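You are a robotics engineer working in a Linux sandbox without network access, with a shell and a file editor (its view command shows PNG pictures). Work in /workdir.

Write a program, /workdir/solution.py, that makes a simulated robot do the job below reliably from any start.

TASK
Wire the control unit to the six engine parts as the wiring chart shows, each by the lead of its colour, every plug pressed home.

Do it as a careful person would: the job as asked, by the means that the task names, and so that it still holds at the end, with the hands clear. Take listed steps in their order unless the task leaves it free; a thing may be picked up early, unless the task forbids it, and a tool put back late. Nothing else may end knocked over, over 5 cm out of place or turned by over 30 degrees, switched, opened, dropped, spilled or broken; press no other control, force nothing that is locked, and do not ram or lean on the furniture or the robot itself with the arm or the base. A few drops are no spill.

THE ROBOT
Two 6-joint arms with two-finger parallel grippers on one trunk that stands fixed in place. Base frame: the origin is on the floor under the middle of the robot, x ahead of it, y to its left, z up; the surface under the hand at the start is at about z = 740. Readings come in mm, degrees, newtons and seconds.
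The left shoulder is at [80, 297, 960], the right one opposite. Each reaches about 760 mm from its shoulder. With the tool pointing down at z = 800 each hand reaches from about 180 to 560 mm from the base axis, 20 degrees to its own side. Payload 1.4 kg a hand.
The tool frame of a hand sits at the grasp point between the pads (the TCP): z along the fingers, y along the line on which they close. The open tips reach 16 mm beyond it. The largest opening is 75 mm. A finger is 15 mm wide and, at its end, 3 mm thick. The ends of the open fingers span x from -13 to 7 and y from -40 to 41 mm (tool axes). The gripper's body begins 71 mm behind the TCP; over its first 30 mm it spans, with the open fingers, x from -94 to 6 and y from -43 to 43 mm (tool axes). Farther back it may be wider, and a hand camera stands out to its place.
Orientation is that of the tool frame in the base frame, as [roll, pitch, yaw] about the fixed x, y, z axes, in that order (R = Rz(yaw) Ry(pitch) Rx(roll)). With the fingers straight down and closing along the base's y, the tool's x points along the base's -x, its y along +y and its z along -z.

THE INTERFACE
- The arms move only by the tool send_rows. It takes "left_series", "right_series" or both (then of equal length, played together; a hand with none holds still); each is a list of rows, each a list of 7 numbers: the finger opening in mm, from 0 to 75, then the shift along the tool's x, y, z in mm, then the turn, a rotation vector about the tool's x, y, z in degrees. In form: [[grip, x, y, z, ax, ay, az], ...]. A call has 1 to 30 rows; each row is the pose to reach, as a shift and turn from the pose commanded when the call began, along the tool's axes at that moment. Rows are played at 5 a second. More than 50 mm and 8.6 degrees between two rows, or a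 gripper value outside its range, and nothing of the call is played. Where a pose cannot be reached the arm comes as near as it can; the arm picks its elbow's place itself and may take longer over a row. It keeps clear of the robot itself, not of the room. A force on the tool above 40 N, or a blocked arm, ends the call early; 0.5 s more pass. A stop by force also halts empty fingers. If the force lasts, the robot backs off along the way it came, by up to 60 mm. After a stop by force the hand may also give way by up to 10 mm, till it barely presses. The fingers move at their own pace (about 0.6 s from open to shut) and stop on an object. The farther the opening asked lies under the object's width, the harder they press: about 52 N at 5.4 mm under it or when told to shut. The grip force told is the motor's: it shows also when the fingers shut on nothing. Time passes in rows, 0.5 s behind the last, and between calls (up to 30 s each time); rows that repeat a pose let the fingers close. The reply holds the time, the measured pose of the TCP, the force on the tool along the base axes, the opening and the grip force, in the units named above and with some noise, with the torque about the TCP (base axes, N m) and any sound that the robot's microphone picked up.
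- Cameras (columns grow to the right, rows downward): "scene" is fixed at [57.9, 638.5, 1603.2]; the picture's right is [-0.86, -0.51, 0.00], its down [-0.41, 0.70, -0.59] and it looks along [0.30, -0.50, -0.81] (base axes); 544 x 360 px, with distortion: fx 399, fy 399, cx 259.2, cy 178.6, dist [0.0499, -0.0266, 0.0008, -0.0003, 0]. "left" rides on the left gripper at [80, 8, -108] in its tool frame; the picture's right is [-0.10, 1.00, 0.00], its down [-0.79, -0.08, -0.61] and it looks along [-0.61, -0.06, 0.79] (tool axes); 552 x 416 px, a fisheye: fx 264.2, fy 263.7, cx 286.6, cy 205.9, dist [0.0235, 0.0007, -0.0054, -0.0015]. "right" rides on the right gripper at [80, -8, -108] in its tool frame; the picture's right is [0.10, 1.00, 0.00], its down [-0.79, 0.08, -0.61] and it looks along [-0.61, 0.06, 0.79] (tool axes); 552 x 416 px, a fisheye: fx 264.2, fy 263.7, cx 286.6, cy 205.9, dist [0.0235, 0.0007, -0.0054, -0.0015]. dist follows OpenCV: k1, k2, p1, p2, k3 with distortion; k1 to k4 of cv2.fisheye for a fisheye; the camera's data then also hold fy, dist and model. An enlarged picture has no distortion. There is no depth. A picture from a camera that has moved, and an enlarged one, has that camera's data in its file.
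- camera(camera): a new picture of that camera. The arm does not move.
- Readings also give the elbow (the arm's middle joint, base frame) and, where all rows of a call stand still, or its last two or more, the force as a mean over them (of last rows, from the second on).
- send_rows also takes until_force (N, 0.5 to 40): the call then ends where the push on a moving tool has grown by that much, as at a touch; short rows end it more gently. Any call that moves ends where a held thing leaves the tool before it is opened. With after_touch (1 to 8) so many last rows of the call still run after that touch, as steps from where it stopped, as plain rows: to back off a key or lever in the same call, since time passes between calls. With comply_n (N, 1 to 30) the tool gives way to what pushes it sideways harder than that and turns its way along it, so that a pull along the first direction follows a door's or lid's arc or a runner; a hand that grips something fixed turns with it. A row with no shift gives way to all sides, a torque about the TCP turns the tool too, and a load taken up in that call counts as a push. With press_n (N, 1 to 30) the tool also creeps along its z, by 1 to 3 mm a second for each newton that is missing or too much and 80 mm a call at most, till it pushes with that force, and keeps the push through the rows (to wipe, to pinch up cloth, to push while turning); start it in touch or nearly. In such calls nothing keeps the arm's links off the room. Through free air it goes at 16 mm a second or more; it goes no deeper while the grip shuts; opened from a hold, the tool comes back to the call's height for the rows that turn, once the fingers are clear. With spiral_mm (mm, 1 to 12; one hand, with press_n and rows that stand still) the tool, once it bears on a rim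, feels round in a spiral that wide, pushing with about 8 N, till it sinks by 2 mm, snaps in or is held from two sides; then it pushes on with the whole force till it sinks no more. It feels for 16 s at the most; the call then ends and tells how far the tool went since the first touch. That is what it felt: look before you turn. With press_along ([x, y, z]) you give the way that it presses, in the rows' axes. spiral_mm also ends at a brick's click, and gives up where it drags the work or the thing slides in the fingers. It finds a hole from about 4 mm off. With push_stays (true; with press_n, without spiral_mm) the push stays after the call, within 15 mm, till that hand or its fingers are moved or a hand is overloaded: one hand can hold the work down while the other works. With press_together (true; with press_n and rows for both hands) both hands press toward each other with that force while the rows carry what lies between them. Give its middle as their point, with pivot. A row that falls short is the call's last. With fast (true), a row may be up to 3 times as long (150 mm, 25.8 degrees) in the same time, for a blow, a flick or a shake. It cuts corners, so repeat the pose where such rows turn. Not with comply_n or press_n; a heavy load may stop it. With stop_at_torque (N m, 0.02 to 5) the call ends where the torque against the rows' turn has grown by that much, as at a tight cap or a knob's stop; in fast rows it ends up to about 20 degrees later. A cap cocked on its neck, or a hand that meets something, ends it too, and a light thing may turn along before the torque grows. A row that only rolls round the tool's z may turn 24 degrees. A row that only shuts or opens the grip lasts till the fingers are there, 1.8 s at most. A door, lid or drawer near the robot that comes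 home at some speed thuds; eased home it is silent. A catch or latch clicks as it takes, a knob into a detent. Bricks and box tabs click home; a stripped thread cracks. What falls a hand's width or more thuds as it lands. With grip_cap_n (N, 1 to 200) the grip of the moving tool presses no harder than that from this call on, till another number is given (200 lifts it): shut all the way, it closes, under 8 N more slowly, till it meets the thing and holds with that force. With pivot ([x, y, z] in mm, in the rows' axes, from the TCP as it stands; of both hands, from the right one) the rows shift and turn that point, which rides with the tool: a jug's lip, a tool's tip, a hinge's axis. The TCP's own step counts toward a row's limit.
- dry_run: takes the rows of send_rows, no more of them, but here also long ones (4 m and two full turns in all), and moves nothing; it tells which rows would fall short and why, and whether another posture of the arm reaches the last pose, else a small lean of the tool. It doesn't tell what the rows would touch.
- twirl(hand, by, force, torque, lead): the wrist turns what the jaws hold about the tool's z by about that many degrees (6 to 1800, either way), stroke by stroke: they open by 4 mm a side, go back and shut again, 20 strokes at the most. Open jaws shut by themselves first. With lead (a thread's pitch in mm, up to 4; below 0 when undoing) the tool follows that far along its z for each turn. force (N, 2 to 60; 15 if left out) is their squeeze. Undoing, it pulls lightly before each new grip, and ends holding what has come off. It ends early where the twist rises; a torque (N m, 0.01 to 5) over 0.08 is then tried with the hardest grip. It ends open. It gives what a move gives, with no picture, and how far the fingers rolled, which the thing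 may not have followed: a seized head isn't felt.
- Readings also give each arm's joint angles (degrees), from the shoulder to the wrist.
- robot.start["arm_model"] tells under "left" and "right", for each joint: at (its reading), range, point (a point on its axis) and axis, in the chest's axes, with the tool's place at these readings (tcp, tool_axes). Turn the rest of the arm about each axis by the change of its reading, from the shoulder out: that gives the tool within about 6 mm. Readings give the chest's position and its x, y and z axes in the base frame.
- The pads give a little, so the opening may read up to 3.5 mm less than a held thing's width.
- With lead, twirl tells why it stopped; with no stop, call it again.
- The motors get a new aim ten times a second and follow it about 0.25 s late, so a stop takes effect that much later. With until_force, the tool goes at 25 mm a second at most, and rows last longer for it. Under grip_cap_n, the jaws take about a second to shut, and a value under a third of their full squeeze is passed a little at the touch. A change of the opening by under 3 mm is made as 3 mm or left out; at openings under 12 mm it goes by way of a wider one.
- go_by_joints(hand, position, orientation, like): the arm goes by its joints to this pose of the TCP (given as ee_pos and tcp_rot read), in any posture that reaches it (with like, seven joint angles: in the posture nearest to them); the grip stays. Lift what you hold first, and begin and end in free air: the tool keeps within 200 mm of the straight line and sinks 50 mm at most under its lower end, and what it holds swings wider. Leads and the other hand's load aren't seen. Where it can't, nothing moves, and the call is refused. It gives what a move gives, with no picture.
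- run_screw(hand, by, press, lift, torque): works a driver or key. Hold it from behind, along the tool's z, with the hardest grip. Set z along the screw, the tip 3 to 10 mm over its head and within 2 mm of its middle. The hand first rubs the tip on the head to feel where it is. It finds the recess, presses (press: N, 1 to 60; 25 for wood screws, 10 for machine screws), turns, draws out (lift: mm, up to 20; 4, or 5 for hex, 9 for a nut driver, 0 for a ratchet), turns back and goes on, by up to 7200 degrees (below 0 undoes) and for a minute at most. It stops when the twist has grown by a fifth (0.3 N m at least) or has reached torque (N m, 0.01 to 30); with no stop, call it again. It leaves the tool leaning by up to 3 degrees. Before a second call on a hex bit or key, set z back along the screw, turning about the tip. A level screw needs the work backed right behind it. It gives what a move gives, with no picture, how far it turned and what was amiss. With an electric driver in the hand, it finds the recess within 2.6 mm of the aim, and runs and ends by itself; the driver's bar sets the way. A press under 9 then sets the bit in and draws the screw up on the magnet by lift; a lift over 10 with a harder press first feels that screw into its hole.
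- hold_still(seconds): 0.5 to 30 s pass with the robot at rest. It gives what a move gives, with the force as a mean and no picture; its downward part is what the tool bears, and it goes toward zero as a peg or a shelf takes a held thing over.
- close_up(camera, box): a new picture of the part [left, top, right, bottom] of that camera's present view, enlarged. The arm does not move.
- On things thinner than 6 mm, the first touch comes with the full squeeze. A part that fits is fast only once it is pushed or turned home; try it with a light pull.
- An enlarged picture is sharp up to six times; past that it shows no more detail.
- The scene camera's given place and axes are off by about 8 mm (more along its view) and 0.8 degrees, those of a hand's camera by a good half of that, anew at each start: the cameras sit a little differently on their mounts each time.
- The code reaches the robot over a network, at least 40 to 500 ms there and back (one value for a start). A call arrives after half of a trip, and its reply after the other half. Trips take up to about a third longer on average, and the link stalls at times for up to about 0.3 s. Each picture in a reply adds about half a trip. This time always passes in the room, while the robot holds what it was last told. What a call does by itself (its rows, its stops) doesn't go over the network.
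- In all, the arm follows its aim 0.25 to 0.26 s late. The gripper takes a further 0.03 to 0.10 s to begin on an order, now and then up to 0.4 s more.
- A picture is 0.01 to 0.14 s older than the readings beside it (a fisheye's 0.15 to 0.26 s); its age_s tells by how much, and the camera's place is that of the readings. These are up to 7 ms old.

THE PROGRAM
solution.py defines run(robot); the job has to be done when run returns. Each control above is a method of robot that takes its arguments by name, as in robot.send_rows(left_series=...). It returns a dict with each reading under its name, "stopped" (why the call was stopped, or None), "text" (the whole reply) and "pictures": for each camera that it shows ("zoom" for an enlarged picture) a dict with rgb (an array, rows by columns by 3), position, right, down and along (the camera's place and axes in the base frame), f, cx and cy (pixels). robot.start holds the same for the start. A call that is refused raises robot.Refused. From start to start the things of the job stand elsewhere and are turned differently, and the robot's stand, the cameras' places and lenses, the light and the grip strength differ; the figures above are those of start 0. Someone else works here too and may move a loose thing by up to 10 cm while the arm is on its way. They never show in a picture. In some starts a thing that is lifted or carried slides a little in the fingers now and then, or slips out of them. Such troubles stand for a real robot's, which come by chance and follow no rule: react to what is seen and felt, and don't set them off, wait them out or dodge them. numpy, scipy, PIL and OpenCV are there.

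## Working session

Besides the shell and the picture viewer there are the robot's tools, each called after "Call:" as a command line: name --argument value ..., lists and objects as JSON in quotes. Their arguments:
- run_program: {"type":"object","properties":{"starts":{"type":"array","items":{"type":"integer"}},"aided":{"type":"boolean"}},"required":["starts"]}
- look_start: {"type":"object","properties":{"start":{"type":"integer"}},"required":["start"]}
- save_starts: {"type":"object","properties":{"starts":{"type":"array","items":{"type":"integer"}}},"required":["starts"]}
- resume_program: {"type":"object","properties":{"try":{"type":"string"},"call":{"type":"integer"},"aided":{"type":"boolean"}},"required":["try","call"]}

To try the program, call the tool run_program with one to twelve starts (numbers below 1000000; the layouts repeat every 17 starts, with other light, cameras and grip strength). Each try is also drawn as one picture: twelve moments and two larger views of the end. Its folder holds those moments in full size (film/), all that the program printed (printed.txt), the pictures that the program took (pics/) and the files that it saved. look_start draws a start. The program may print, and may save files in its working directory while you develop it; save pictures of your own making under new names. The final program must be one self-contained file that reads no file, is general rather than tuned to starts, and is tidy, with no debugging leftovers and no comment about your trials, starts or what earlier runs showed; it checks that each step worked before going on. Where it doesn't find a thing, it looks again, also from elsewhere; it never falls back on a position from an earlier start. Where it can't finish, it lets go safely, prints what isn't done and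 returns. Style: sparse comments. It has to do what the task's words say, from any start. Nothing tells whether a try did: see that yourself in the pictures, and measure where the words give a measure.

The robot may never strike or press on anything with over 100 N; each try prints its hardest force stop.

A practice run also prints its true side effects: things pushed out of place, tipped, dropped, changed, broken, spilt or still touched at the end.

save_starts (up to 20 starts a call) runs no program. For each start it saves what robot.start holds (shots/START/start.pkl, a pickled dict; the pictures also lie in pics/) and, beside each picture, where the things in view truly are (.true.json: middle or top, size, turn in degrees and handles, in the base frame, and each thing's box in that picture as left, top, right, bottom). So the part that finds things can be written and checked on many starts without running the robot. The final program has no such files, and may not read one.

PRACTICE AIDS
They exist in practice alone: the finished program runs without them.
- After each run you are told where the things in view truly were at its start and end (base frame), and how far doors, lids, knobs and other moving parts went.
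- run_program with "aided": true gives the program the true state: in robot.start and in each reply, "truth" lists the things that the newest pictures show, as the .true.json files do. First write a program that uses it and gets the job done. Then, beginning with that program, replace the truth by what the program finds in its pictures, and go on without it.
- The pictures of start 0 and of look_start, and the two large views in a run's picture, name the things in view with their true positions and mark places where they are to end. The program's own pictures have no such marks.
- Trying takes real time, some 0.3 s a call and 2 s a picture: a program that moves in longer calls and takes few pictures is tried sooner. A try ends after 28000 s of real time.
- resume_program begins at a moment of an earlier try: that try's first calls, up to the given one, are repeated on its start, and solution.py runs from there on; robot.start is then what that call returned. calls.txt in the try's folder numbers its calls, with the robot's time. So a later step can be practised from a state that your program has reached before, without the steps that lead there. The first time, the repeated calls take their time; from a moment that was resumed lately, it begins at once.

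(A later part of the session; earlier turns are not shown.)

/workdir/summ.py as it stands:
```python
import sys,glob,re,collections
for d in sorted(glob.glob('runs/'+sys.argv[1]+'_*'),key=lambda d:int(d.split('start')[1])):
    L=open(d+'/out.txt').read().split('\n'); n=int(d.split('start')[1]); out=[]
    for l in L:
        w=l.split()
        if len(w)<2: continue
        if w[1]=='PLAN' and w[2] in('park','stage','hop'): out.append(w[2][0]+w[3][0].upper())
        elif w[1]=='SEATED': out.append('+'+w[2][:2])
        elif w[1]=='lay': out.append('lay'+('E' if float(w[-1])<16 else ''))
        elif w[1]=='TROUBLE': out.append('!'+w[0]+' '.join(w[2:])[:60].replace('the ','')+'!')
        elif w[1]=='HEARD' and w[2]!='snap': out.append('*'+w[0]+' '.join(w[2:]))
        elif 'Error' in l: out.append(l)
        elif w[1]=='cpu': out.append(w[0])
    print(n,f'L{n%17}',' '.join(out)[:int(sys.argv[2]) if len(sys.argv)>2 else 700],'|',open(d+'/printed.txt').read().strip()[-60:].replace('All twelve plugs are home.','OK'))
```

Call:
run_program --starts '[44,45,46,47,48,49,50,52,53,54,57,58]'

```text
start 44: the program ran to its end; ended at 1544 s after 993 calls; force stops 0; side effects: none; picture: runs/030_start44/film.png
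truly, at the start (base frame, mm): blue lead middle [377.0, -283.0, 746.0]; blue plug middle [414.0, -159.0, 751.0], turned -26.0 degrees; blue plug middle [444.0, -173.0, 747.0], turned -22.0 degrees; red lead middle [407.0, -4.0, 764.0]; red plug middle [399.0, 106.0, 747.0], turned -30.0 degrees; red plug middle [439.0, 83.0, 747.0], turned -30.0 degrees; yellow lead middle [397.0, -202.0, 743.0]; yellow plug middle [375.0, -74.0, 747.0], turned -4.0 degrees; yellow plug middle [422.0, -75.0, 747.0], turned -1.0 degrees; green lead middle [390.0, 431.0, 743.0]; green plug middle [319.0, 322.0, 747.0], turned 157.0 degrees; green plug middle [361.0, 304.0, 747.0], turned 157.0 degrees; orange lead middle [363.0, 136.0, 743.0]; orange plug middle [304.0, 20.0, 747.0], turned 163.0 degrees; orange plug middle [348.0, 7.0, 747.0], turned 163.0 degrees; white lead middle [478.0, 424.0, 743.0]
truly, at the end (base frame, mm): blue lead middle [424.0, 265.0, 764.0]; blue plug middle [529.0, 190.0, 788.0], turned -90.0 degrees; blue plug middle [529.0, 356.0, 788.0], turned -90.0 degrees; red lead middle [443.0, 299.0, 773.0]; red plug middle [529.0, 452.0, 788.0], turned -90.0 degrees; red plug middle [529.0, 150.0, 788.0], turned -90.0 degrees; yellow lead middle [412.0, 12.0, 766.0]; yellow plug middle [529.0, 110.0, 788.0], turned -90.0 degrees; yellow plug middle [529.0, -86.0, 788.0], turned -90.0 degrees; green lead middle [412.0, 168.0, 774.0]; green plug middle [529.0, 266.0, 788.0], turned 91.0 degrees; green plug middle [529.0, 70.0, 788.0], turned 90.0 degrees; orange lead middle [427.0, -120.0, 776.0]; orange plug middle [529.0, 30.0, 788.0], turned 90.0 degrees; orange plug middle [529.0, -272.0, 788.0], turned 90.0 degrees; white lead middle [408.0, -89.0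, 767.0]
All twelve plugs are home.

start 45: the program ran to its end; ended at 2404 s after 1162 calls; force stops 1, the hardest at 40 N; side effects: ec blue lead is still touched; ec white lead is still touched; picture: runs/030_start45/film.png
truly, at the start (base frame, mm): blue lead middle [486.0, -127.0, 781.0]; blue plug middle [438.0, -32.0, 747.0], turned 29.0 degrees; blue plug middle [478.0, -10.0, 747.0], turned 29.0 degrees; red lead middle [387.0, -37.0, 743.0]; red plug middle [397.0, 93.0, 747.0], turned -14.0 degrees; red plug middle [442.0, 81.0, 747.0], turned -14.0 degrees; yellow lead middle [332.0, -221.0, 743.0]; yellow plug middle [259.0, -113.0, 747.0], turned 24.0 degrees; yellow plug middle [301.0, -94.0, 747.0], turned 24.0 degrees; green lead middle [313.0, 415.0, 743.0]; green plug middle [252.0, 300.0, 747.0], turned 162.0 degrees; green plug middle [296.0, 286.0, 747.0], turned 162.0 degrees; orange lead middle [270.0, 162.0, 743.0]; orange plug middle [263.0, 32.0, 747.0], turned -173.0 degrees; orange plug middle [308.0, 38.0, 747.0], turned -173.0 degrees; white lead middle [467.0, 362.0, 769.0]
truly, at the end (base frame, mm): blue lead middle [217.0, 105.0, 780.0]; blue plug middle [212.0, 9.0, 748.0], turned 159.0 degrees; blue plug middle [284.0, 40.0, 748.0], turned 15.0 degrees; red lead middle [383.0, 301.0, 757.0]; red plug middle [479.0, 452.0, 787.0], turned -90.0 degrees; red plug middle [478.0, 151.0, 786.0], turned -91.0 degrees; yellow lead middle [331.0, -223.0, 743.0]; yellow plug middle [255.0, -116.0, 747.0], turned 24.0 degrees; yellow plug middle [305.0, -95.0, 747.0], turned 20.0 degrees; green lead middle [208.0, 45.0, 741.0]; green plug middle [310.0, 11.0, 751.0], turned -17.0 degrees; green plug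 middle [344.0, 86.0, 750.0], turned 108.0 degrees; orange lead middle [429.0, -417.0, 744.0]; orange plug middle [300.0, -433.0, 747.0], turned -87.0 degrees; orange plug middle [301.0, -402.0, 747.0], turned -89.0 degrees; white lead middle [205.0, 297.0, 784.0]
Not done: blue plug in socket AIR, green plug in socket OXYGEN, blue plug in socket 1, yellow plug in socket 3, green plug in socket 4, orange plug in socket 5, white plug in socket 6, yellow plug in socket CRANK, white plug in socket COIL, orange plug in socket THROTTLE.

start 46: the program ran to its end; ended at 1563 s after 933 calls; force stops 1, the hardest at 40 N; side effects: none; picture: runs/030_start46/film.png
truly, at the start (base frame, mm): blue lead middle [459.0, -252.0, 743.0]; blue plug middle [480.0, -124.0, 747.0], turned -20.0 degrees; blue plug middle [523.0, -139.0, 747.0], turned -20.0 degrees; red lead middle [482.0, -54.0, 743.0]; red plug middle [486.0, 52.0, 747.0], turned 21.0 degrees; red plug middle [529.0, 68.0, 747.0], turned 21.0 degrees; yellow lead middle [370.0, -322.0, 743.0]; yellow plug middle [303.0, -211.0, 747.0], turned 21.0 degrees; yellow plug middle [346.0, -194.0, 747.0], turned 21.0 degrees; green lead middle [280.0, 345.0, 743.0]; green plug middle [297.0, 216.0, 747.0], turned -162.0 degrees; green plug middle [341.0, 230.0, 747.0], turned -162.0 degrees; orange lead middle [328.0, 116.0, 743.0]; orange plug middle [286.0, -5.0, 747.0], turned -170.0 degrees; orange plug middle [331.0, 3.0, 747.0], turned -170.0 degrees; white lead middle [481.0, 296.0, 743.0]
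truly, at the end (base frame, mm): blue lead middle [423.0, 221.0, 766.0]; blue plug middle [529.0, 140.0, 788.0], turned -90.0 degrees; blue plug middle [529.0, 306.0, 788.0], turned -90.0 degrees; red lead middle [433.0, 259.0, 766.0]; red plug middle [529.0, 402.0, 788.0], turned -90.0 degrees; red plug middle [529.0, 101.0, 788.0], turned -92.0 degrees; yellow lead middle [411.0, -39.0, 765.0]; yellow plug middle [529.0, 60.0, 788.0], turned -90.0 degrees; yellow plug middle [529.0, -136.0, 788.0], turned -90.0 degrees; green lead middle [412.0, 121.0, 765.0]; green plug middle [529.0, 20.0, 788.0], turned -90.0 degrees; green plug middle [529.0, 216.0, 788.0], turned -90.0 degrees; orange lead middle [463.0, -169.0, 789.0]; orange plug middle [529.0, -322.0, 788.0], turned -91.0 degrees; orange plug middle [529.0, -20.0, 788.0], turned -90.0 degrees; white lead middle [407.0, -139.0, 769.0]
All twelve plugs are home.

start 47: the program ran to its end; ended at 1355 s after 879 calls; force stops 0; side effects: none; picture: runs/030_start47/film.png
truly, at the start (base frame, mm): blue lead middle [450.0, -157.0, 743.0]; blue plug middle [403.0, -36.0, 747.0], turned 11.0 degrees; blue plug middle [448.0, -27.0, 747.0], turned 11.0 degrees; red lead middle [508.0, 73.0, 743.0]; red plug middle [459.0, 193.0, 747.0], turned 12.0 degrees; red plug middle [504.0, 203.0, 747.0], turned 12.0 degrees; yellow lead middle [313.0, -121.0, 743.0]; yellow plug middle [299.0, 8.0, 747.0], turned -4.0 degrees; yellow plug middle [345.0, 5.0, 747.0], turned -4.0 degrees; green lead middle [270.0, 525.0, 743.0]; green plug middle [290.0, 397.0, 747.0], turned -161.0 degrees; green plug middle [334.0, 412.0, 747.0], turned -161.0 degrees; orange lead middle [330.0, 321.0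, 743.0]; orange plug middle [306.0, 222.0, 747.0], turned 173.0 degrees; orange plug middle [352.0, 216.0, 747.0], turned 173.0 degrees; white lead middle [520.0, 485.0, 743.0]
truly, at the end (base frame, mm): blue lead middle [426.0, 367.0, 762.0]; blue plug middle [529.0, 290.0, 788.0], turned -90.0 degrees; blue plug middle [529.0, 456.0, 788.0], turned -90.0 degrees; red lead middle [434.0, 406.0, 764.0]; red plug middle [529.0, 552.0, 788.0], turned -90.0 degrees; red plug middle [529.0, 250.0, 788.0], turned -90.0 degrees; yellow lead middle [412.0, 110.0, 763.0]; yellow plug middle [529.0, 210.0, 788.0], turned -90.0 degrees; yellow plug middle [529.0, 14.0, 788.0], turned -90.0 degrees; green lead middle [412.0, 266.0, 763.0]; green plug middle [529.0, 170.0, 788.0], turned -90.0 degrees; green plug middle [529.0, 366.0, 788.0], turned -90.0 degrees; orange lead middle [450.0, -24.0, 779.0]; orange plug middle [529.0, 130.0, 788.0], turned -90.0 degrees; orange plug middle [529.0, -172.0, 788.0], turned -90.0 degrees; white lead middle [409.0, 22.0, 770.0]
All twelve plugs are home.

start 48: the program ran to its end; ended at 1439 s after 922 calls; force stops 0; side effects: none; picture: runs/030_start48/film.png
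truly, at the start (base frame, mm): blue lead middle [414.0, -264.0, 743.0]; blue plug middle [438.0, -136.0, 747.0], turned -20.0 degrees; blue plug middle [481.0, -152.0, 747.0], turned -20.0 degrees; red lead middle [457.0, 75.0, 743.0]; red plug middle [436.0, 203.0, 747.0], turned -1.0 degrees; red plug middle [482.0, 203.0, 747.0], turned -1.0 degrees; yellow lead middle [315.0, -166.0, 743.0]; yellow plug middle [320.0, -37.0, 747.0], turned -12.0 degrees; yellow plug middle [365.0, -46.0, 747.0], turned -12.0 degrees; green lead middle [239.0, 488.0, 743.0]; green plug middle [231.0, 358.0, 747.0], turned -173.0 degrees; green plug middle [277.0, 364.0, 747.0], turned -173.0 degrees; orange lead middle [293.0, 182.0, 743.0]; orange plug middle [234.0, 66.0, 747.0], turned 163.0 degrees; orange plug middle [278.0, 53.0, 747.0], turned 163.0 degrees; white lead middle [434.0, 409.0, 743.0]
truly, at the end (base frame, mm): blue lead middle [376.0, 317.0, 765.0]; blue plug middle [479.0, 240.0, 788.0], turned -90.0 degrees; blue plug middle [479.0, 406.0, 788.0], turned -90.0 degrees; red lead middle [383.0, 354.0, 766.0]; red plug middle [479.0, 502.0, 788.0], turned -90.0 degrees; red plug middle [478.0, 201.0, 789.0], turned -93.0 degrees; yellow lead middle [363.0, 62.0, 760.0]; yellow plug middle [479.0, 160.0, 788.0], turned -90.0 degrees; yellow plug middle [479.0, -36.0, 788.0], turned -90.0 degrees; green lead middle [363.0, 221.0, 761.0]; green plug middle [479.0, 120.0, 788.0], turned -90.0 degrees; green plug middle [479.0, 316.0, 788.0], turned -90.0 degrees; orange lead middle [378.0, -69.0, 771.0]; orange plug middle [479.0, -222.0, 788.0], turned -90.0 degrees; orange plug middle [479.0, 80.0, 788.0], turned -89.0 degrees; white lead middle [373.0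, -36.0, 772.0]
All twelve plugs are home.

start 49: the program ran to its end; ended at 2156 s after 1348 calls; force stops 0; side effects: none; picture: runs/030_start49/film.png
truly, at the start (base frame, mm): blue lead middle [421.0, -282.0, 744.0]; blue plug middle [407.0, -153.0, 747.0], turned 0.0 degrees; blue plug middle [452.0, -156.0, 747.0], turned -6.0 degrees; red lead middle [476.0, -15.0, 743.0]; red plug middle [456.0, 113.0, 747.0], turned -2.0 degrees; red plug middle [501.0, 112.0, 747.0], turned -1.0 degrees; yellow lead middle [355.0, -272.0, 744.0]; yellow plug middle [290.0, -162.0, 747.0], turned 22.0 degrees; yellow plug middle [326.0, -146.0, 747.0], turned 19.0 degrees; green lead middle [365.0, 377.0, 743.0]; green plug middle [310.0, 259.0, 747.0], turned 165.0 degrees; green plug middle [354.0, 247.0, 747.0], turned 164.0 degrees; orange lead middle [405.0, 110.0, 743.0]; orange plug middle [317.0, 14.0, 747.0], turned 148.0 degrees; orange plug middle [357.0, -11.0, 747.0], turned 148.0 degrees; white lead middle [435.0, 402.0, 744.0]
truly, at the end (base frame, mm): blue lead middle [410.0, 273.0, 761.0]; blue plug middle [529.0, 356.0, 788.0], turned -90.0 degrees; blue plug middle [529.0, 190.0, 788.0], turned -90.0 degrees; red lead middle [449.0, 302.0, 771.0]; red plug middle [529.0, 150.0, 788.0], turned -90.0 degrees; red plug middle [529.0, 452.0, 788.0], turned -90.0 degrees; yellow lead middle [414.0, 10.0, 758.0]; yellow plug middle [529.0, 110.0, 788.0], turned -90.0 degrees; yellow plug middle [529.0, -86.0, 787.0], turned -90.0 degrees; green lead middle [413.0, 170.0, 763.0]; green plug middle [529.0, 70.0, 788.0], turned -90.0 degrees; green plug middle [529.0, 266.0, 788.0], turned -90.0 degrees; orange lead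 middle [443.0, -122.0, 772.0]; orange plug middle [529.0, 30.0, 788.0], turned -90.0 degrees; orange plug middle [529.0, -272.0, 788.0], turned -90.0 degrees; white lead middle [458.0, -88.0, 781.0]
All twelve plugs are home.

start 50: the program ran to its end; ended at 1718 s after 905 calls; force stops 0; side effects: none; picture: runs/030_start50/film.png
truly, at the start (base frame, mm): blue lead middle [394.0, -216.0, 743.0]; blue plug middle [346.0, -94.0, 747.0], turned 11.0 degrees; blue plug middle [392.0, -86.0, 747.0], turned 11.0 degrees; red lead middle [348.0, 79.0, 743.0]; red plug middle [321.0, 208.0, 747.0], turned -3.0 degrees; red plug middle [367.0, 206.0, 747.0], turned -3.0 degrees; yellow lead middle [315.0, -152.0, 743.0]; yellow plug middle [276.0, -30.0, 747.0], turned 12.0 degrees; yellow plug middle [321.0, -20.0, 747.0], turned 12.0 degrees; green lead middle [258.0, 471.0, 743.0]; green plug middle [258.0, 341.0, 747.0], turned -170.0 degrees; green plug middle [303.0, 349.0, 747.0], turned -170.0 degrees; orange lead middle [278.0, 186.0, 743.0]; orange plug middle [240.0, 64.0, 747.0], turned 168.0 degrees; orange plug middle [285.0, 54.0, 747.0], turned 168.0 degrees; white lead middle [462.0, 447.0, 743.0]
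truly, at the end (base frame, mm): blue lead middle [360.0, 317.0, 761.0]; blue plug middle [479.0, 406.0, 788.0], turned -90.0 degrees; blue plug middle [479.0, 240.0, 788.0], turned -90.0 degrees; red lead middle [380.0, 349.0, 767.0]; red plug middle [479.0, 502.0, 788.0], turned -89.0 degrees; red plug middle [479.0, 200.0, 788.0], turned -90.0 degrees; yellow lead middle [363.0, 57.0, 766.0]; yellow plug middle [479.0, -36.0, 788.0], turned 90.0 degrees; yellow plug middle [479.0, 160.0, 788.0], turned 90.0 degrees; green lead middle [362.0, 217.0, 762.0]; green plug middle [479.0, 120.0, 788.0], turned -90.0 degrees; green plug middle [479.0, 316.0, 788.0], turned -90.0 degrees; orange lead middle [379.0, -71.0, 767.0]; orange plug middle [479.0, -222.0, 788.0], turned -90.0 degrees; orange plug middle [479.0, 80.0, 788.0], turned -90.0 degrees; white lead middle [360.0, -52.0, 761.0]
All twelve plugs are home.

start 52: the program ran to its end; ended at 1848 s after 1030 calls; force stops 1, the hardest at 40 N; side effects: none; picture: runs/030_start52/film.png
truly, at the start (base frame, mm): blue lead middle [426.0, -221.0, 743.0]; blue plug middle [454.0, -94.0, 747.0], turned -23.0 degrees; blue plug middle [497.0, -112.0, 747.0], turned -23.0 degrees; red lead middle [497.0, 116.0, 743.0]; red plug middle [442.0, 234.0, 747.0], turned 15.0 degrees; red plug middle [486.0, 246.0, 747.0], turned 15.0 degrees; yellow lead middle [295.0, -236.0, 743.0]; yellow plug middle [320.0, -108.0, 747.0], turned -22.0 degrees; yellow plug middle [363.0, -125.0, 747.0], turned -22.0 degrees; green lead middle [410.0, 472.0, 745.0]; green plug middle [323.0, 376.0, 747.0], turned 147.0 degrees; green plug middle [360.0, 352.0, 748.0], turned 146.0 degrees; orange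 lead middle [247.0, 114.0, 741.0]; orange plug middle [287.0, -10.0, 747.0], turned -152.0 degrees; orange plug middle [327.0, 11.0, 747.0], turned -152.0 degrees; white lead middle [379.0, 466.0, 744.0]
truly, at the end (base frame, mm): blue lead middle [421.0, 326.0, 764.0]; blue plug middle [529.0, 240.0, 788.0], turned -90.0 degrees; blue plug middle [529.0, 406.0, 788.0], turned -90.0 degrees; red lead middle [433.0, 349.0, 765.0]; red plug middle [529.0, 502.0, 787.0], turned -90.0 degrees; red plug middle [529.0, 200.0, 788.0], turned -90.0 degrees; yellow lead middle [412.0, 66.0, 764.0]; yellow plug middle [529.0, 160.0, 788.0], turned -90.0 degrees; yellow plug middle [529.0, -36.0, 788.0], turned -91.0 degrees; green lead middle [412.0, 215.0, 762.0]; green plug middle [529.0, 120.0, 788.0], turned -90.0 degrees; green plug middle [529.0, 316.0, 788.0], turned -90.0 degrees; orange lead middle [427.0, -67.0, 772.0]; orange plug middle [529.0, -222.0, 788.0], turned -90.0 degrees; orange plug middle [529.0, 80.0, 788.0], turned -90.0 degrees; white lead middle [410.0, -48.0, 765.0]
All twelve plugs are home.

start 53: the program ran to its end; ended at 2712 s after 1442 calls; force stops 1, the hardest at 40 N; side effects: none; picture: runs/030_start53/film.png
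truly, at the start (base frame, mm): blue lead middle [473.0, -142.0, 772.0]; blue plug middle [431.0, -33.0, 747.0], turned 13.0 degrees; blue plug middle [475.0, -21.0, 747.0], turned 14.0 degrees; red lead middle [400.0, 77.0, 743.0]; red plug middle [325.0, 183.0, 747.0], turned 25.0 degrees; red plug middle [367.0, 203.0, 747.0], turned 25.0 degrees; yellow lead middle [369.0, -155.0, 743.0]; yellow plug middle [326.0, -32.0, 747.0], turned 9.0 degrees; yellow plug middle [372.0, -25.0, 747.0], turned 9.0 degrees; green lead middle [294.0, 451.0, 743.0]; green plug middle [255.0, 327.0, 747.0], turned 173.0 degrees; green plug middle [301.0, 321.0, 747.0], turned 173.0 degrees; orange lead middle [219.0, 244.0, 743.0]; orange plug middle [230.0, 114.0, 747.0], turned -165.0 degrees; orange plug middle [274.0, 126.0, 747.0], turned -165.0 degrees; white lead middle [463.0, 422.0, 743.0]
truly, at the end (base frame, mm): blue lead middle [376.0, 326.0, 781.0]; blue plug middle [479.0, 240.0, 787.0], turned -90.0 degrees; blue plug middle [479.0, 406.0, 788.0], turned -90.0 degrees; red lead middle [410.0, 356.0, 767.0]; red plug middle [479.0, 200.0, 788.0], turned -90.0 degrees; red plug middle [479.0, 502.0, 788.0], turned -90.0 degrees; yellow lead middle [362.0, 57.0, 767.0]; yellow plug middle [479.0, 160.0, 788.0], turned -90.0 degrees; yellow plug middle [479.0, -36.0, 788.0], turned -90.0 degrees; green lead middle [362.0, 215.0, 763.0]; green plug middle [479.0, 120.0, 788.0], turned -91.0 degrees; green plug middle [479.0, 316.0, 788.0], turned -90.0 degrees; orange lead middle [379.0, -78.0, 774.0]; orange plug middle [479.0, 80.0, 788.0], turned 90.0 degrees; orange plug middle [479.0, -222.0, 788.0], turned 90.0 degrees; white lead middle [360.0, -23.0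, 767.0]
All twelve plugs are home.

start 54: the program ran to its end; ended at 1626 s after 864 calls; force stops 0; side effects: none; picture: runs/030_start54/film.png
truly, at the start (base frame, mm): blue lead middle [426.0, -199.0, 743.0]; blue plug middle [422.0, -68.0, 747.0], turned -3.0 degrees; blue plug middle [459.0, -76.0, 747.0], turned -9.0 degrees; red lead middle [429.0, 94.0, 743.0]; red plug middle [411.0, 222.0, 747.0], turned -2.0 degrees; red plug middle [457.0, 221.0, 747.0], turned -2.0 degrees; yellow lead middle [359.0, -187.0, 744.0]; yellow plug middle [319.0, -60.0, 747.0], turned 11.0 degrees; yellow plug middle [363.0, -60.0, 747.0], turned 12.0 degrees; green lead middle [332.0, 506.0, 743.0]; green plug middle [305.0, 379.0, 747.0], turned 178.0 degrees; green plug middle [351.0, 377.0, 747.0], turned 178.0 degrees; orange lead middle [284.0, 277.0, 743.0]; orange plug middle [310.0, 150.0, 747.0], turned -158.0 degrees; orange plug middle [353.0, 167.0, 747.0], turned -158.0 degrees; white lead middle [383.0, 439.0, 743.0]
truly, at the end (base frame, mm): blue lead middle [423.0, 325.0, 765.0]; blue plug middle [529.0, 240.0, 788.0], turned -90.0 degrees; blue plug middle [529.0, 406.0, 788.0], turned -90.0 degrees; red lead middle [432.0, 352.0, 762.0]; red plug middle [529.0, 502.0, 788.0], turned -89.0 degrees; red plug middle [529.0, 200.0, 788.0], turned -90.0 degrees; yellow lead middle [412.0, 62.0, 764.0]; yellow plug middle [529.0, 160.0, 788.0], turned -90.0 degrees; yellow plug middle [529.0, -36.0, 788.0], turned -90.0 degrees; green lead middle [412.0, 218.0, 763.0]; green plug middle [529.0, 120.0, 788.0], turned -90.0 degrees; green plug middle [529.0, 316.0, 788.0], turned -90.0 degrees; orange lead middle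 [429.0, -72.0, 771.0]; orange plug middle [529.0, 80.0, 788.0], turned 90.0 degrees; orange plug middle [529.0, -222.0, 788.0], turned 90.0 degrees; white lead middle [413.0, -16.0, 764.0]
All twelve plugs are home.

start 57: the program ran to its end; ended at 1698 s after 1011 calls; force stops 1, the hardest at 40 N; side effects: none; picture: runs/030_start57/film.png
truly, at the start (base frame, mm): blue lead middle [388.0, -392.0, 743.0]; blue plug middle [431.0, -268.0, 747.0], turned -28.0 degrees; blue plug middle [469.0, -292.0, 747.0], turned -24.0 degrees; red lead middle [492.0, -120.0, 743.0]; red plug middle [414.0, -18.0, 747.0], turned 32.0 degrees; red plug middle [453.0, 6.0, 747.0], turned 32.0 degrees; yellow lead middle [364.0, -359.0, 746.0]; yellow plug middle [318.0, -234.0, 747.0], turned 8.0 degrees; yellow plug middle [367.0, -233.0, 747.0], turned 14.0 degrees; green lead middle [320.0, 284.0, 743.0]; green plug middle [282.0, 160.0, 747.0], turned 173.0 degrees; green plug middle [327.0, 155.0, 747.0], turned 173.0 degrees; orange lead middle [360.0, -16.0, 743.0]; orange plug middle [291.0, -125.0, 747.0], turned 154.0 degrees; orange plug middle [333.0, -145.0, 747.0], turned 154.0 degrees; white lead middle [524.0, 306.0, 743.0]
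truly, at the end (base frame, mm): blue lead middle [411.0, 172.0, 761.0]; blue plug middle [529.0, 256.0, 788.0], turned -90.0 degrees; blue plug middle [529.0, 90.0, 789.0], turned -91.0 degrees; red lead middle [452.0, 216.0, 768.0]; red plug middle [529.0, 352.0, 787.0], turned -90.0 degrees; red plug middle [529.0, 50.0, 788.0], turned -90.0 degrees; yellow lead middle [412.0, -82.0, 765.0]; yellow plug middle [529.0, 10.0, 788.0], turned -90.0 degrees; yellow plug middle [529.0, -186.0, 788.0], turned -90.0 degrees; green lead middle [413.0, 67.0, 762.0]; green plug middle [529.0, -30.0, 788.0], turned -90.0 degrees; green plug middle [529.0, 166.0, 788.0], turned -90.0 degrees; orange lead middle [429.0, -223.0, 768.0]; orange plug middle [529.0, -372.0, 788.0], turned -90.0 degrees; orange plug middle [529.0, -70.0, 788.0], turned -90.0 degrees; white lead middle [435.0, -165.0, 770.0]
All twelve plugs are home.

start 58: the program ran to its end; ended at 1990 s after 1167 calls; force stops 0; side effects: none; picture: runs/030_start58/film.png
truly, at the start (base frame, mm): blue lead middle [467.0, -323.0, 743.0]; blue plug middle [417.0, -205.0, 747.0], turned 17.0 degrees; blue plug middle [461.0, -192.0, 747.0], turned 17.0 degrees; red lead middle [405.0, 38.0, 743.0]; red plug middle [392.0, 167.0, 747.0], turned -4.0 degrees; red plug middle [438.0, 164.0, 747.0], turned -4.0 degrees; yellow lead middle [362.0, -194.0, 743.0]; yellow plug middle [277.0, -98.0, 747.0], turned 36.0 degrees; yellow plug middle [314.0, -71.0, 747.0], turned 36.0 degrees; green lead middle [284.0, 453.0, 746.0]; green plug middle [221.0, 334.0, 747.0], turned 163.0 degrees; green plug middle [276.0, 326.0, 747.0], turned 164.0 degrees; orange lead middle [282.0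, 198.0, 743.0]; orange plug middle [251.0, 83.0, 747.0], turned 163.0 degrees; orange plug middle [295.0, 70.0, 747.0], turned 163.0 degrees; white lead middle [280.0, 410.0, 743.0]
truly, at the end (base frame, mm): blue lead middle [362.0, 286.0, 762.0]; blue plug middle [479.0, 356.0, 788.0], turned -90.0 degrees; blue plug middle [479.0, 190.0, 788.0], turned -90.0 degrees; red lead middle [383.0, 293.0, 761.0]; red plug middle [479.0, 452.0, 788.0], turned -90.0 degrees; red plug middle [479.0, 150.0, 788.0], turned -90.0 degrees; yellow lead middle [363.0, 16.0, 761.0]; yellow plug middle [479.0, 110.0, 788.0], turned -90.0 degrees; yellow plug middle [479.0, -86.0, 788.0], turned -90.0 degrees; green lead middle [364.0, 173.0, 761.0]; green plug middle [479.0, 70.0, 788.0], turned -90.0 degrees; green plug middle [479.0, 266.0, 788.0], turned -90.0 degrees; orange lead middle [382.0, -130.0, 768.0]; orange plug middle [479.0, -272.0, 787.0], turned -90.0 degrees; orange plug middle [479.0, 30.0, 788.0], turned -89.0 degrees; white lead middle [360.0, -95.0, 760.0]
All twelve plugs are home.
```

```bash
cd /workdir && python3 summ.py 030 900
```

```text
44 L10 pW pG sR ![122]fingers did not get red cable alone! sR ![143]left arm cannot reach that far! hO pO sR +2 sR +PE sB +1 +AI sG +OX +4 hW pW sY +CR +3 sW +6 +CO sO +TH +5 [993] | OK
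45 L11 hO pO pW pW sR +2 +PE hB sB *[328]pop ![337]audit: not home 2 None! pB *[374]thud sR +2 sB layE layE layE pG ![605]fingers did not get green cable alone! pG sB ![667]blue lead is no longer there! pW sB ![743]fingers did not get blue cable alone! pW pG sB ![860]left arm stopped short: stopped in row 1 (left hand): th! ![889]left arm cannot reach that far! sB ![932]blue lead is no longer there! sB ![970]blue lead is no longer there! ![1007]no loose blue plug in sight! ![1018]no loose blue plug in sight! ![1029]no loose blue plug in sight! sG ![1043]green lead is no longer there! sG layE layE layE ![1161]no clear way for left arm! ![1161]no clear way for left arm! ![1161]no clear way for left arm! ![1161]no clear way for left arm! ![1161]no clear way for left arm! ![1161]no clear way for left arm! ![1161]no clear way for left arm! ![1161]no clear way for left arm! ![1161]no clear way for le | , white plug in socket COIL, orange plug in socket THROTTLE.
46 L12 hO pO pW sR +2 +PE sB +1 +AI hW pW sG ![473]left arm stopped short: stopped in row 1 (left hand): th! +OX +4 sY +CR +3 sW +CO +6 sO +TH sO +5 ![917]audit PEDAL 1.48! [933] | OK
47 L13 pO pO pW sR +2 +PE sB +1 +AI hW pW sG +4 +OX sY +CR +3 sW ![663]fingers do not get down beside white plug! +6 +CO sO +TH +5 [879] | OK
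48 L14 hO pO pW sR +2 +PE sB +1 sB +AI hW pW sG +OX +4 sY +CR +3 sW +CO +6 sO +TH +5 ![906]audit PEDAL 0.85! [922] | OK
49 L15 hO pO pW pG sR +PE +2 pY pY sB +AI +1 hW pW sG +OX +4 pW sY +CR +3 pO *[787]thud sW +CO sW ![885]fingers did not get white cable alone! sW ![909]fingers did not get white cable alone! sW *[937]pop ![939]white lead is caught! ![946]audit: not home COIL None! ![966]audit PEDAL 1.8! +6 ![1034]fingers do not get down beside white plug! layE sW ![1086]white lead is no longer there! sW layE +CO sO +TH +5 ![1307]audit CRANK 3.28! [1348] | OK
50 L16 hO pO pW pY sR +2 +PE sB +1 +AI hW pW sG +OX +4 sY +CR +3 sW +CO +6 sO +TH +5 [905] | OK
52 L1 pO hO pO pG pW sR +2 +PE sB +AI +1 hW pW sG ![549]green plug is not held squarely! +4 +OX sY +CR +3 sW +CO +6 sO +TH +5 ![988]audit 2 1.22! ![1014]audit PEDAL 1.42! [1030] | OK
53 L2 pW pB sR +PE layE layE layE +2 hB sB +1 layE layE layE layE +AI hW pW sG +OX +4 sY ![823]yellow plug does not go into socket CRANK! lay +3 +CR pO ![919]left arm stopped short: out of reach! pO hO ![965]left arm stopped short: out of reach! hO sW +CO +6 sO ![1147]orange lead is caught! sO +TH ![1235]right arm stopped short: stopped in row 1 (right hand): ! sO sO +5 ![1371]audit 6 2.66! ![1401]audit 1 4.71! ![1426]audit PEDAL 2.39! [1442] | OK
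54 L3 hO pO pW sR +2 +PE sB +1 +AI hW pW sG +OX +4 sY +CR +3 sW +6 +CO sO +TH +5 [864] | OK
57 L6 pO pW sR +2 lay *[196]pop ![208]audit: not home 2 None! +PE +2 pY sB +AI +1 hW pW sG +OX +4 sY +CR +3 sW ![785]white plug does not sit in fingers! lay +CO +6 sO +TH +5 ![995]audit PEDAL 1.39! [1011] | OK
58 L7 hO pO pG pW sR +2 +PE sB sB ![328]right arm stopped short: out of reach! sB sB +AI +1 hW pW sG ![575]green lead is no longer there! sG +OX +4 sY ![723]right arm stopped short: stopped in row 5 (right hand): ! +CR +3 sW +CO +6 sO +5 sO sO sO layE +TH [1167] | OK
```

View /workdir/runs/030_start45/film.png

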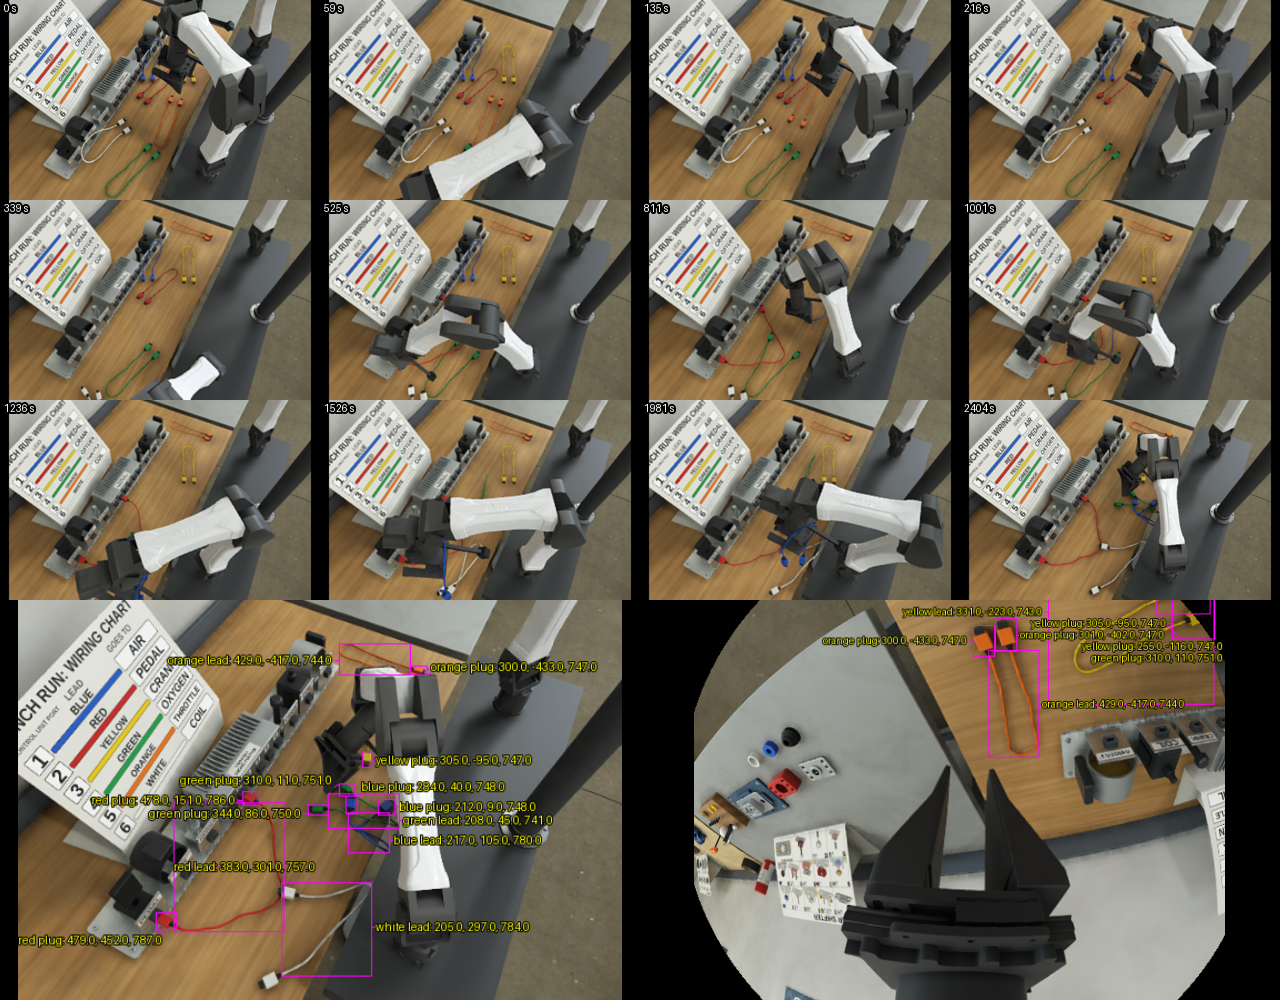

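```bash
cd /workdir && grep -E "PLAN|TROUBLE|lay |grip|pinch|HEARD [pt]|lag|SEATED" runs/030_start45/out.txt | awk '{n=substr($1,2)+0; if(n>=270&&n<=640)print}' | cut -c1-125; python3 maps.py 030_start45 270 640
```

```text
[278] pinch 2.8 [-0.75 -0.58  0.35] [-0.9  0.2  5.1]
[309] PLAN stage blue left [-209.98 -146.98] ([-115.  265.] -90.0 285.0 3.4 7.0 -86.43 -86.43)
[317] pinch 2.4 [-3.46  2.02  5.67] [-0.3  2.2  6.7]
[328] HEARD pop
[337] TROUBLE audit: not home 2 None
[361] PLAN park blue left [-95.49 259.86] ([-235.   55.] -60.0 310.0 4.25 5.24 -75.3 -75.3)
[368] pinch 3.1 [3.77 0.5  2.38] [-0.4  0.2  4. ]
[374] HEARD thud
[395] PLAN stage red left [-84.74 144.01] ([-175.  145.] -20.0 90.0 0.0 0.41 -0.95 -0.95)
[403] pinch 2.1 [-0.14 -2.1   2.33] [-2.5  0.5  7.1]
[414] PLAN red [-76.15 100.38] -42.59 left (31 False 0) 2 0.28
[422] grip 18.9
[445] SEATED 2
[456] PLAN stage blue left [-241.12   53.89] ([-175.  265.] -80.0 300.0 5.05 8.65 -86.84 -86.84)
[464] pinch 2.8 [ 0.39 -3.86  6.38] [-2.   2.1  9.6]
[481] PLAN blue [-88.01 148.86] -83.68 left (31 False 0) AIR 0.85
[489] grip 12.9
[491] lay [-85. -45.] [ -5.88   0.   -42.  ] 12.9
[508] PLAN blue [-87.44 -48.93] 17.51 left (31 False 0) None 12.0
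[516] grip 12.9
[518] lay [-100. -105.] [-11.39  12.    26.  ] 12.9
[533] PLAN blue [-72.19  13.55] 34.89 left (31 False 0) None 12.0
[542] grip 12.9
[544] lay [-85.   0.] [-12.66  12.   -26.  ] 12.9
[598] PLAN park green left [-190.87  386.6 ] ([-70.  70.] -100.0 285.0 3.0 11.94 -151.52 -151.52)
[605] pinch 25.5 [0.18 0.34 4.59] [-0.7  0.8  9.1]
[605] TROUBLE the fingers did not get the green cable alone
[623] PLAN park green left [-196.24  361.91] ([-115. -140.] 110.0 310.0 4.25 15.17 179.93 179.93)
[632] pinch 3.1 [-2.66  1.12  4.53] [-1.6  0.9 11.2]
```

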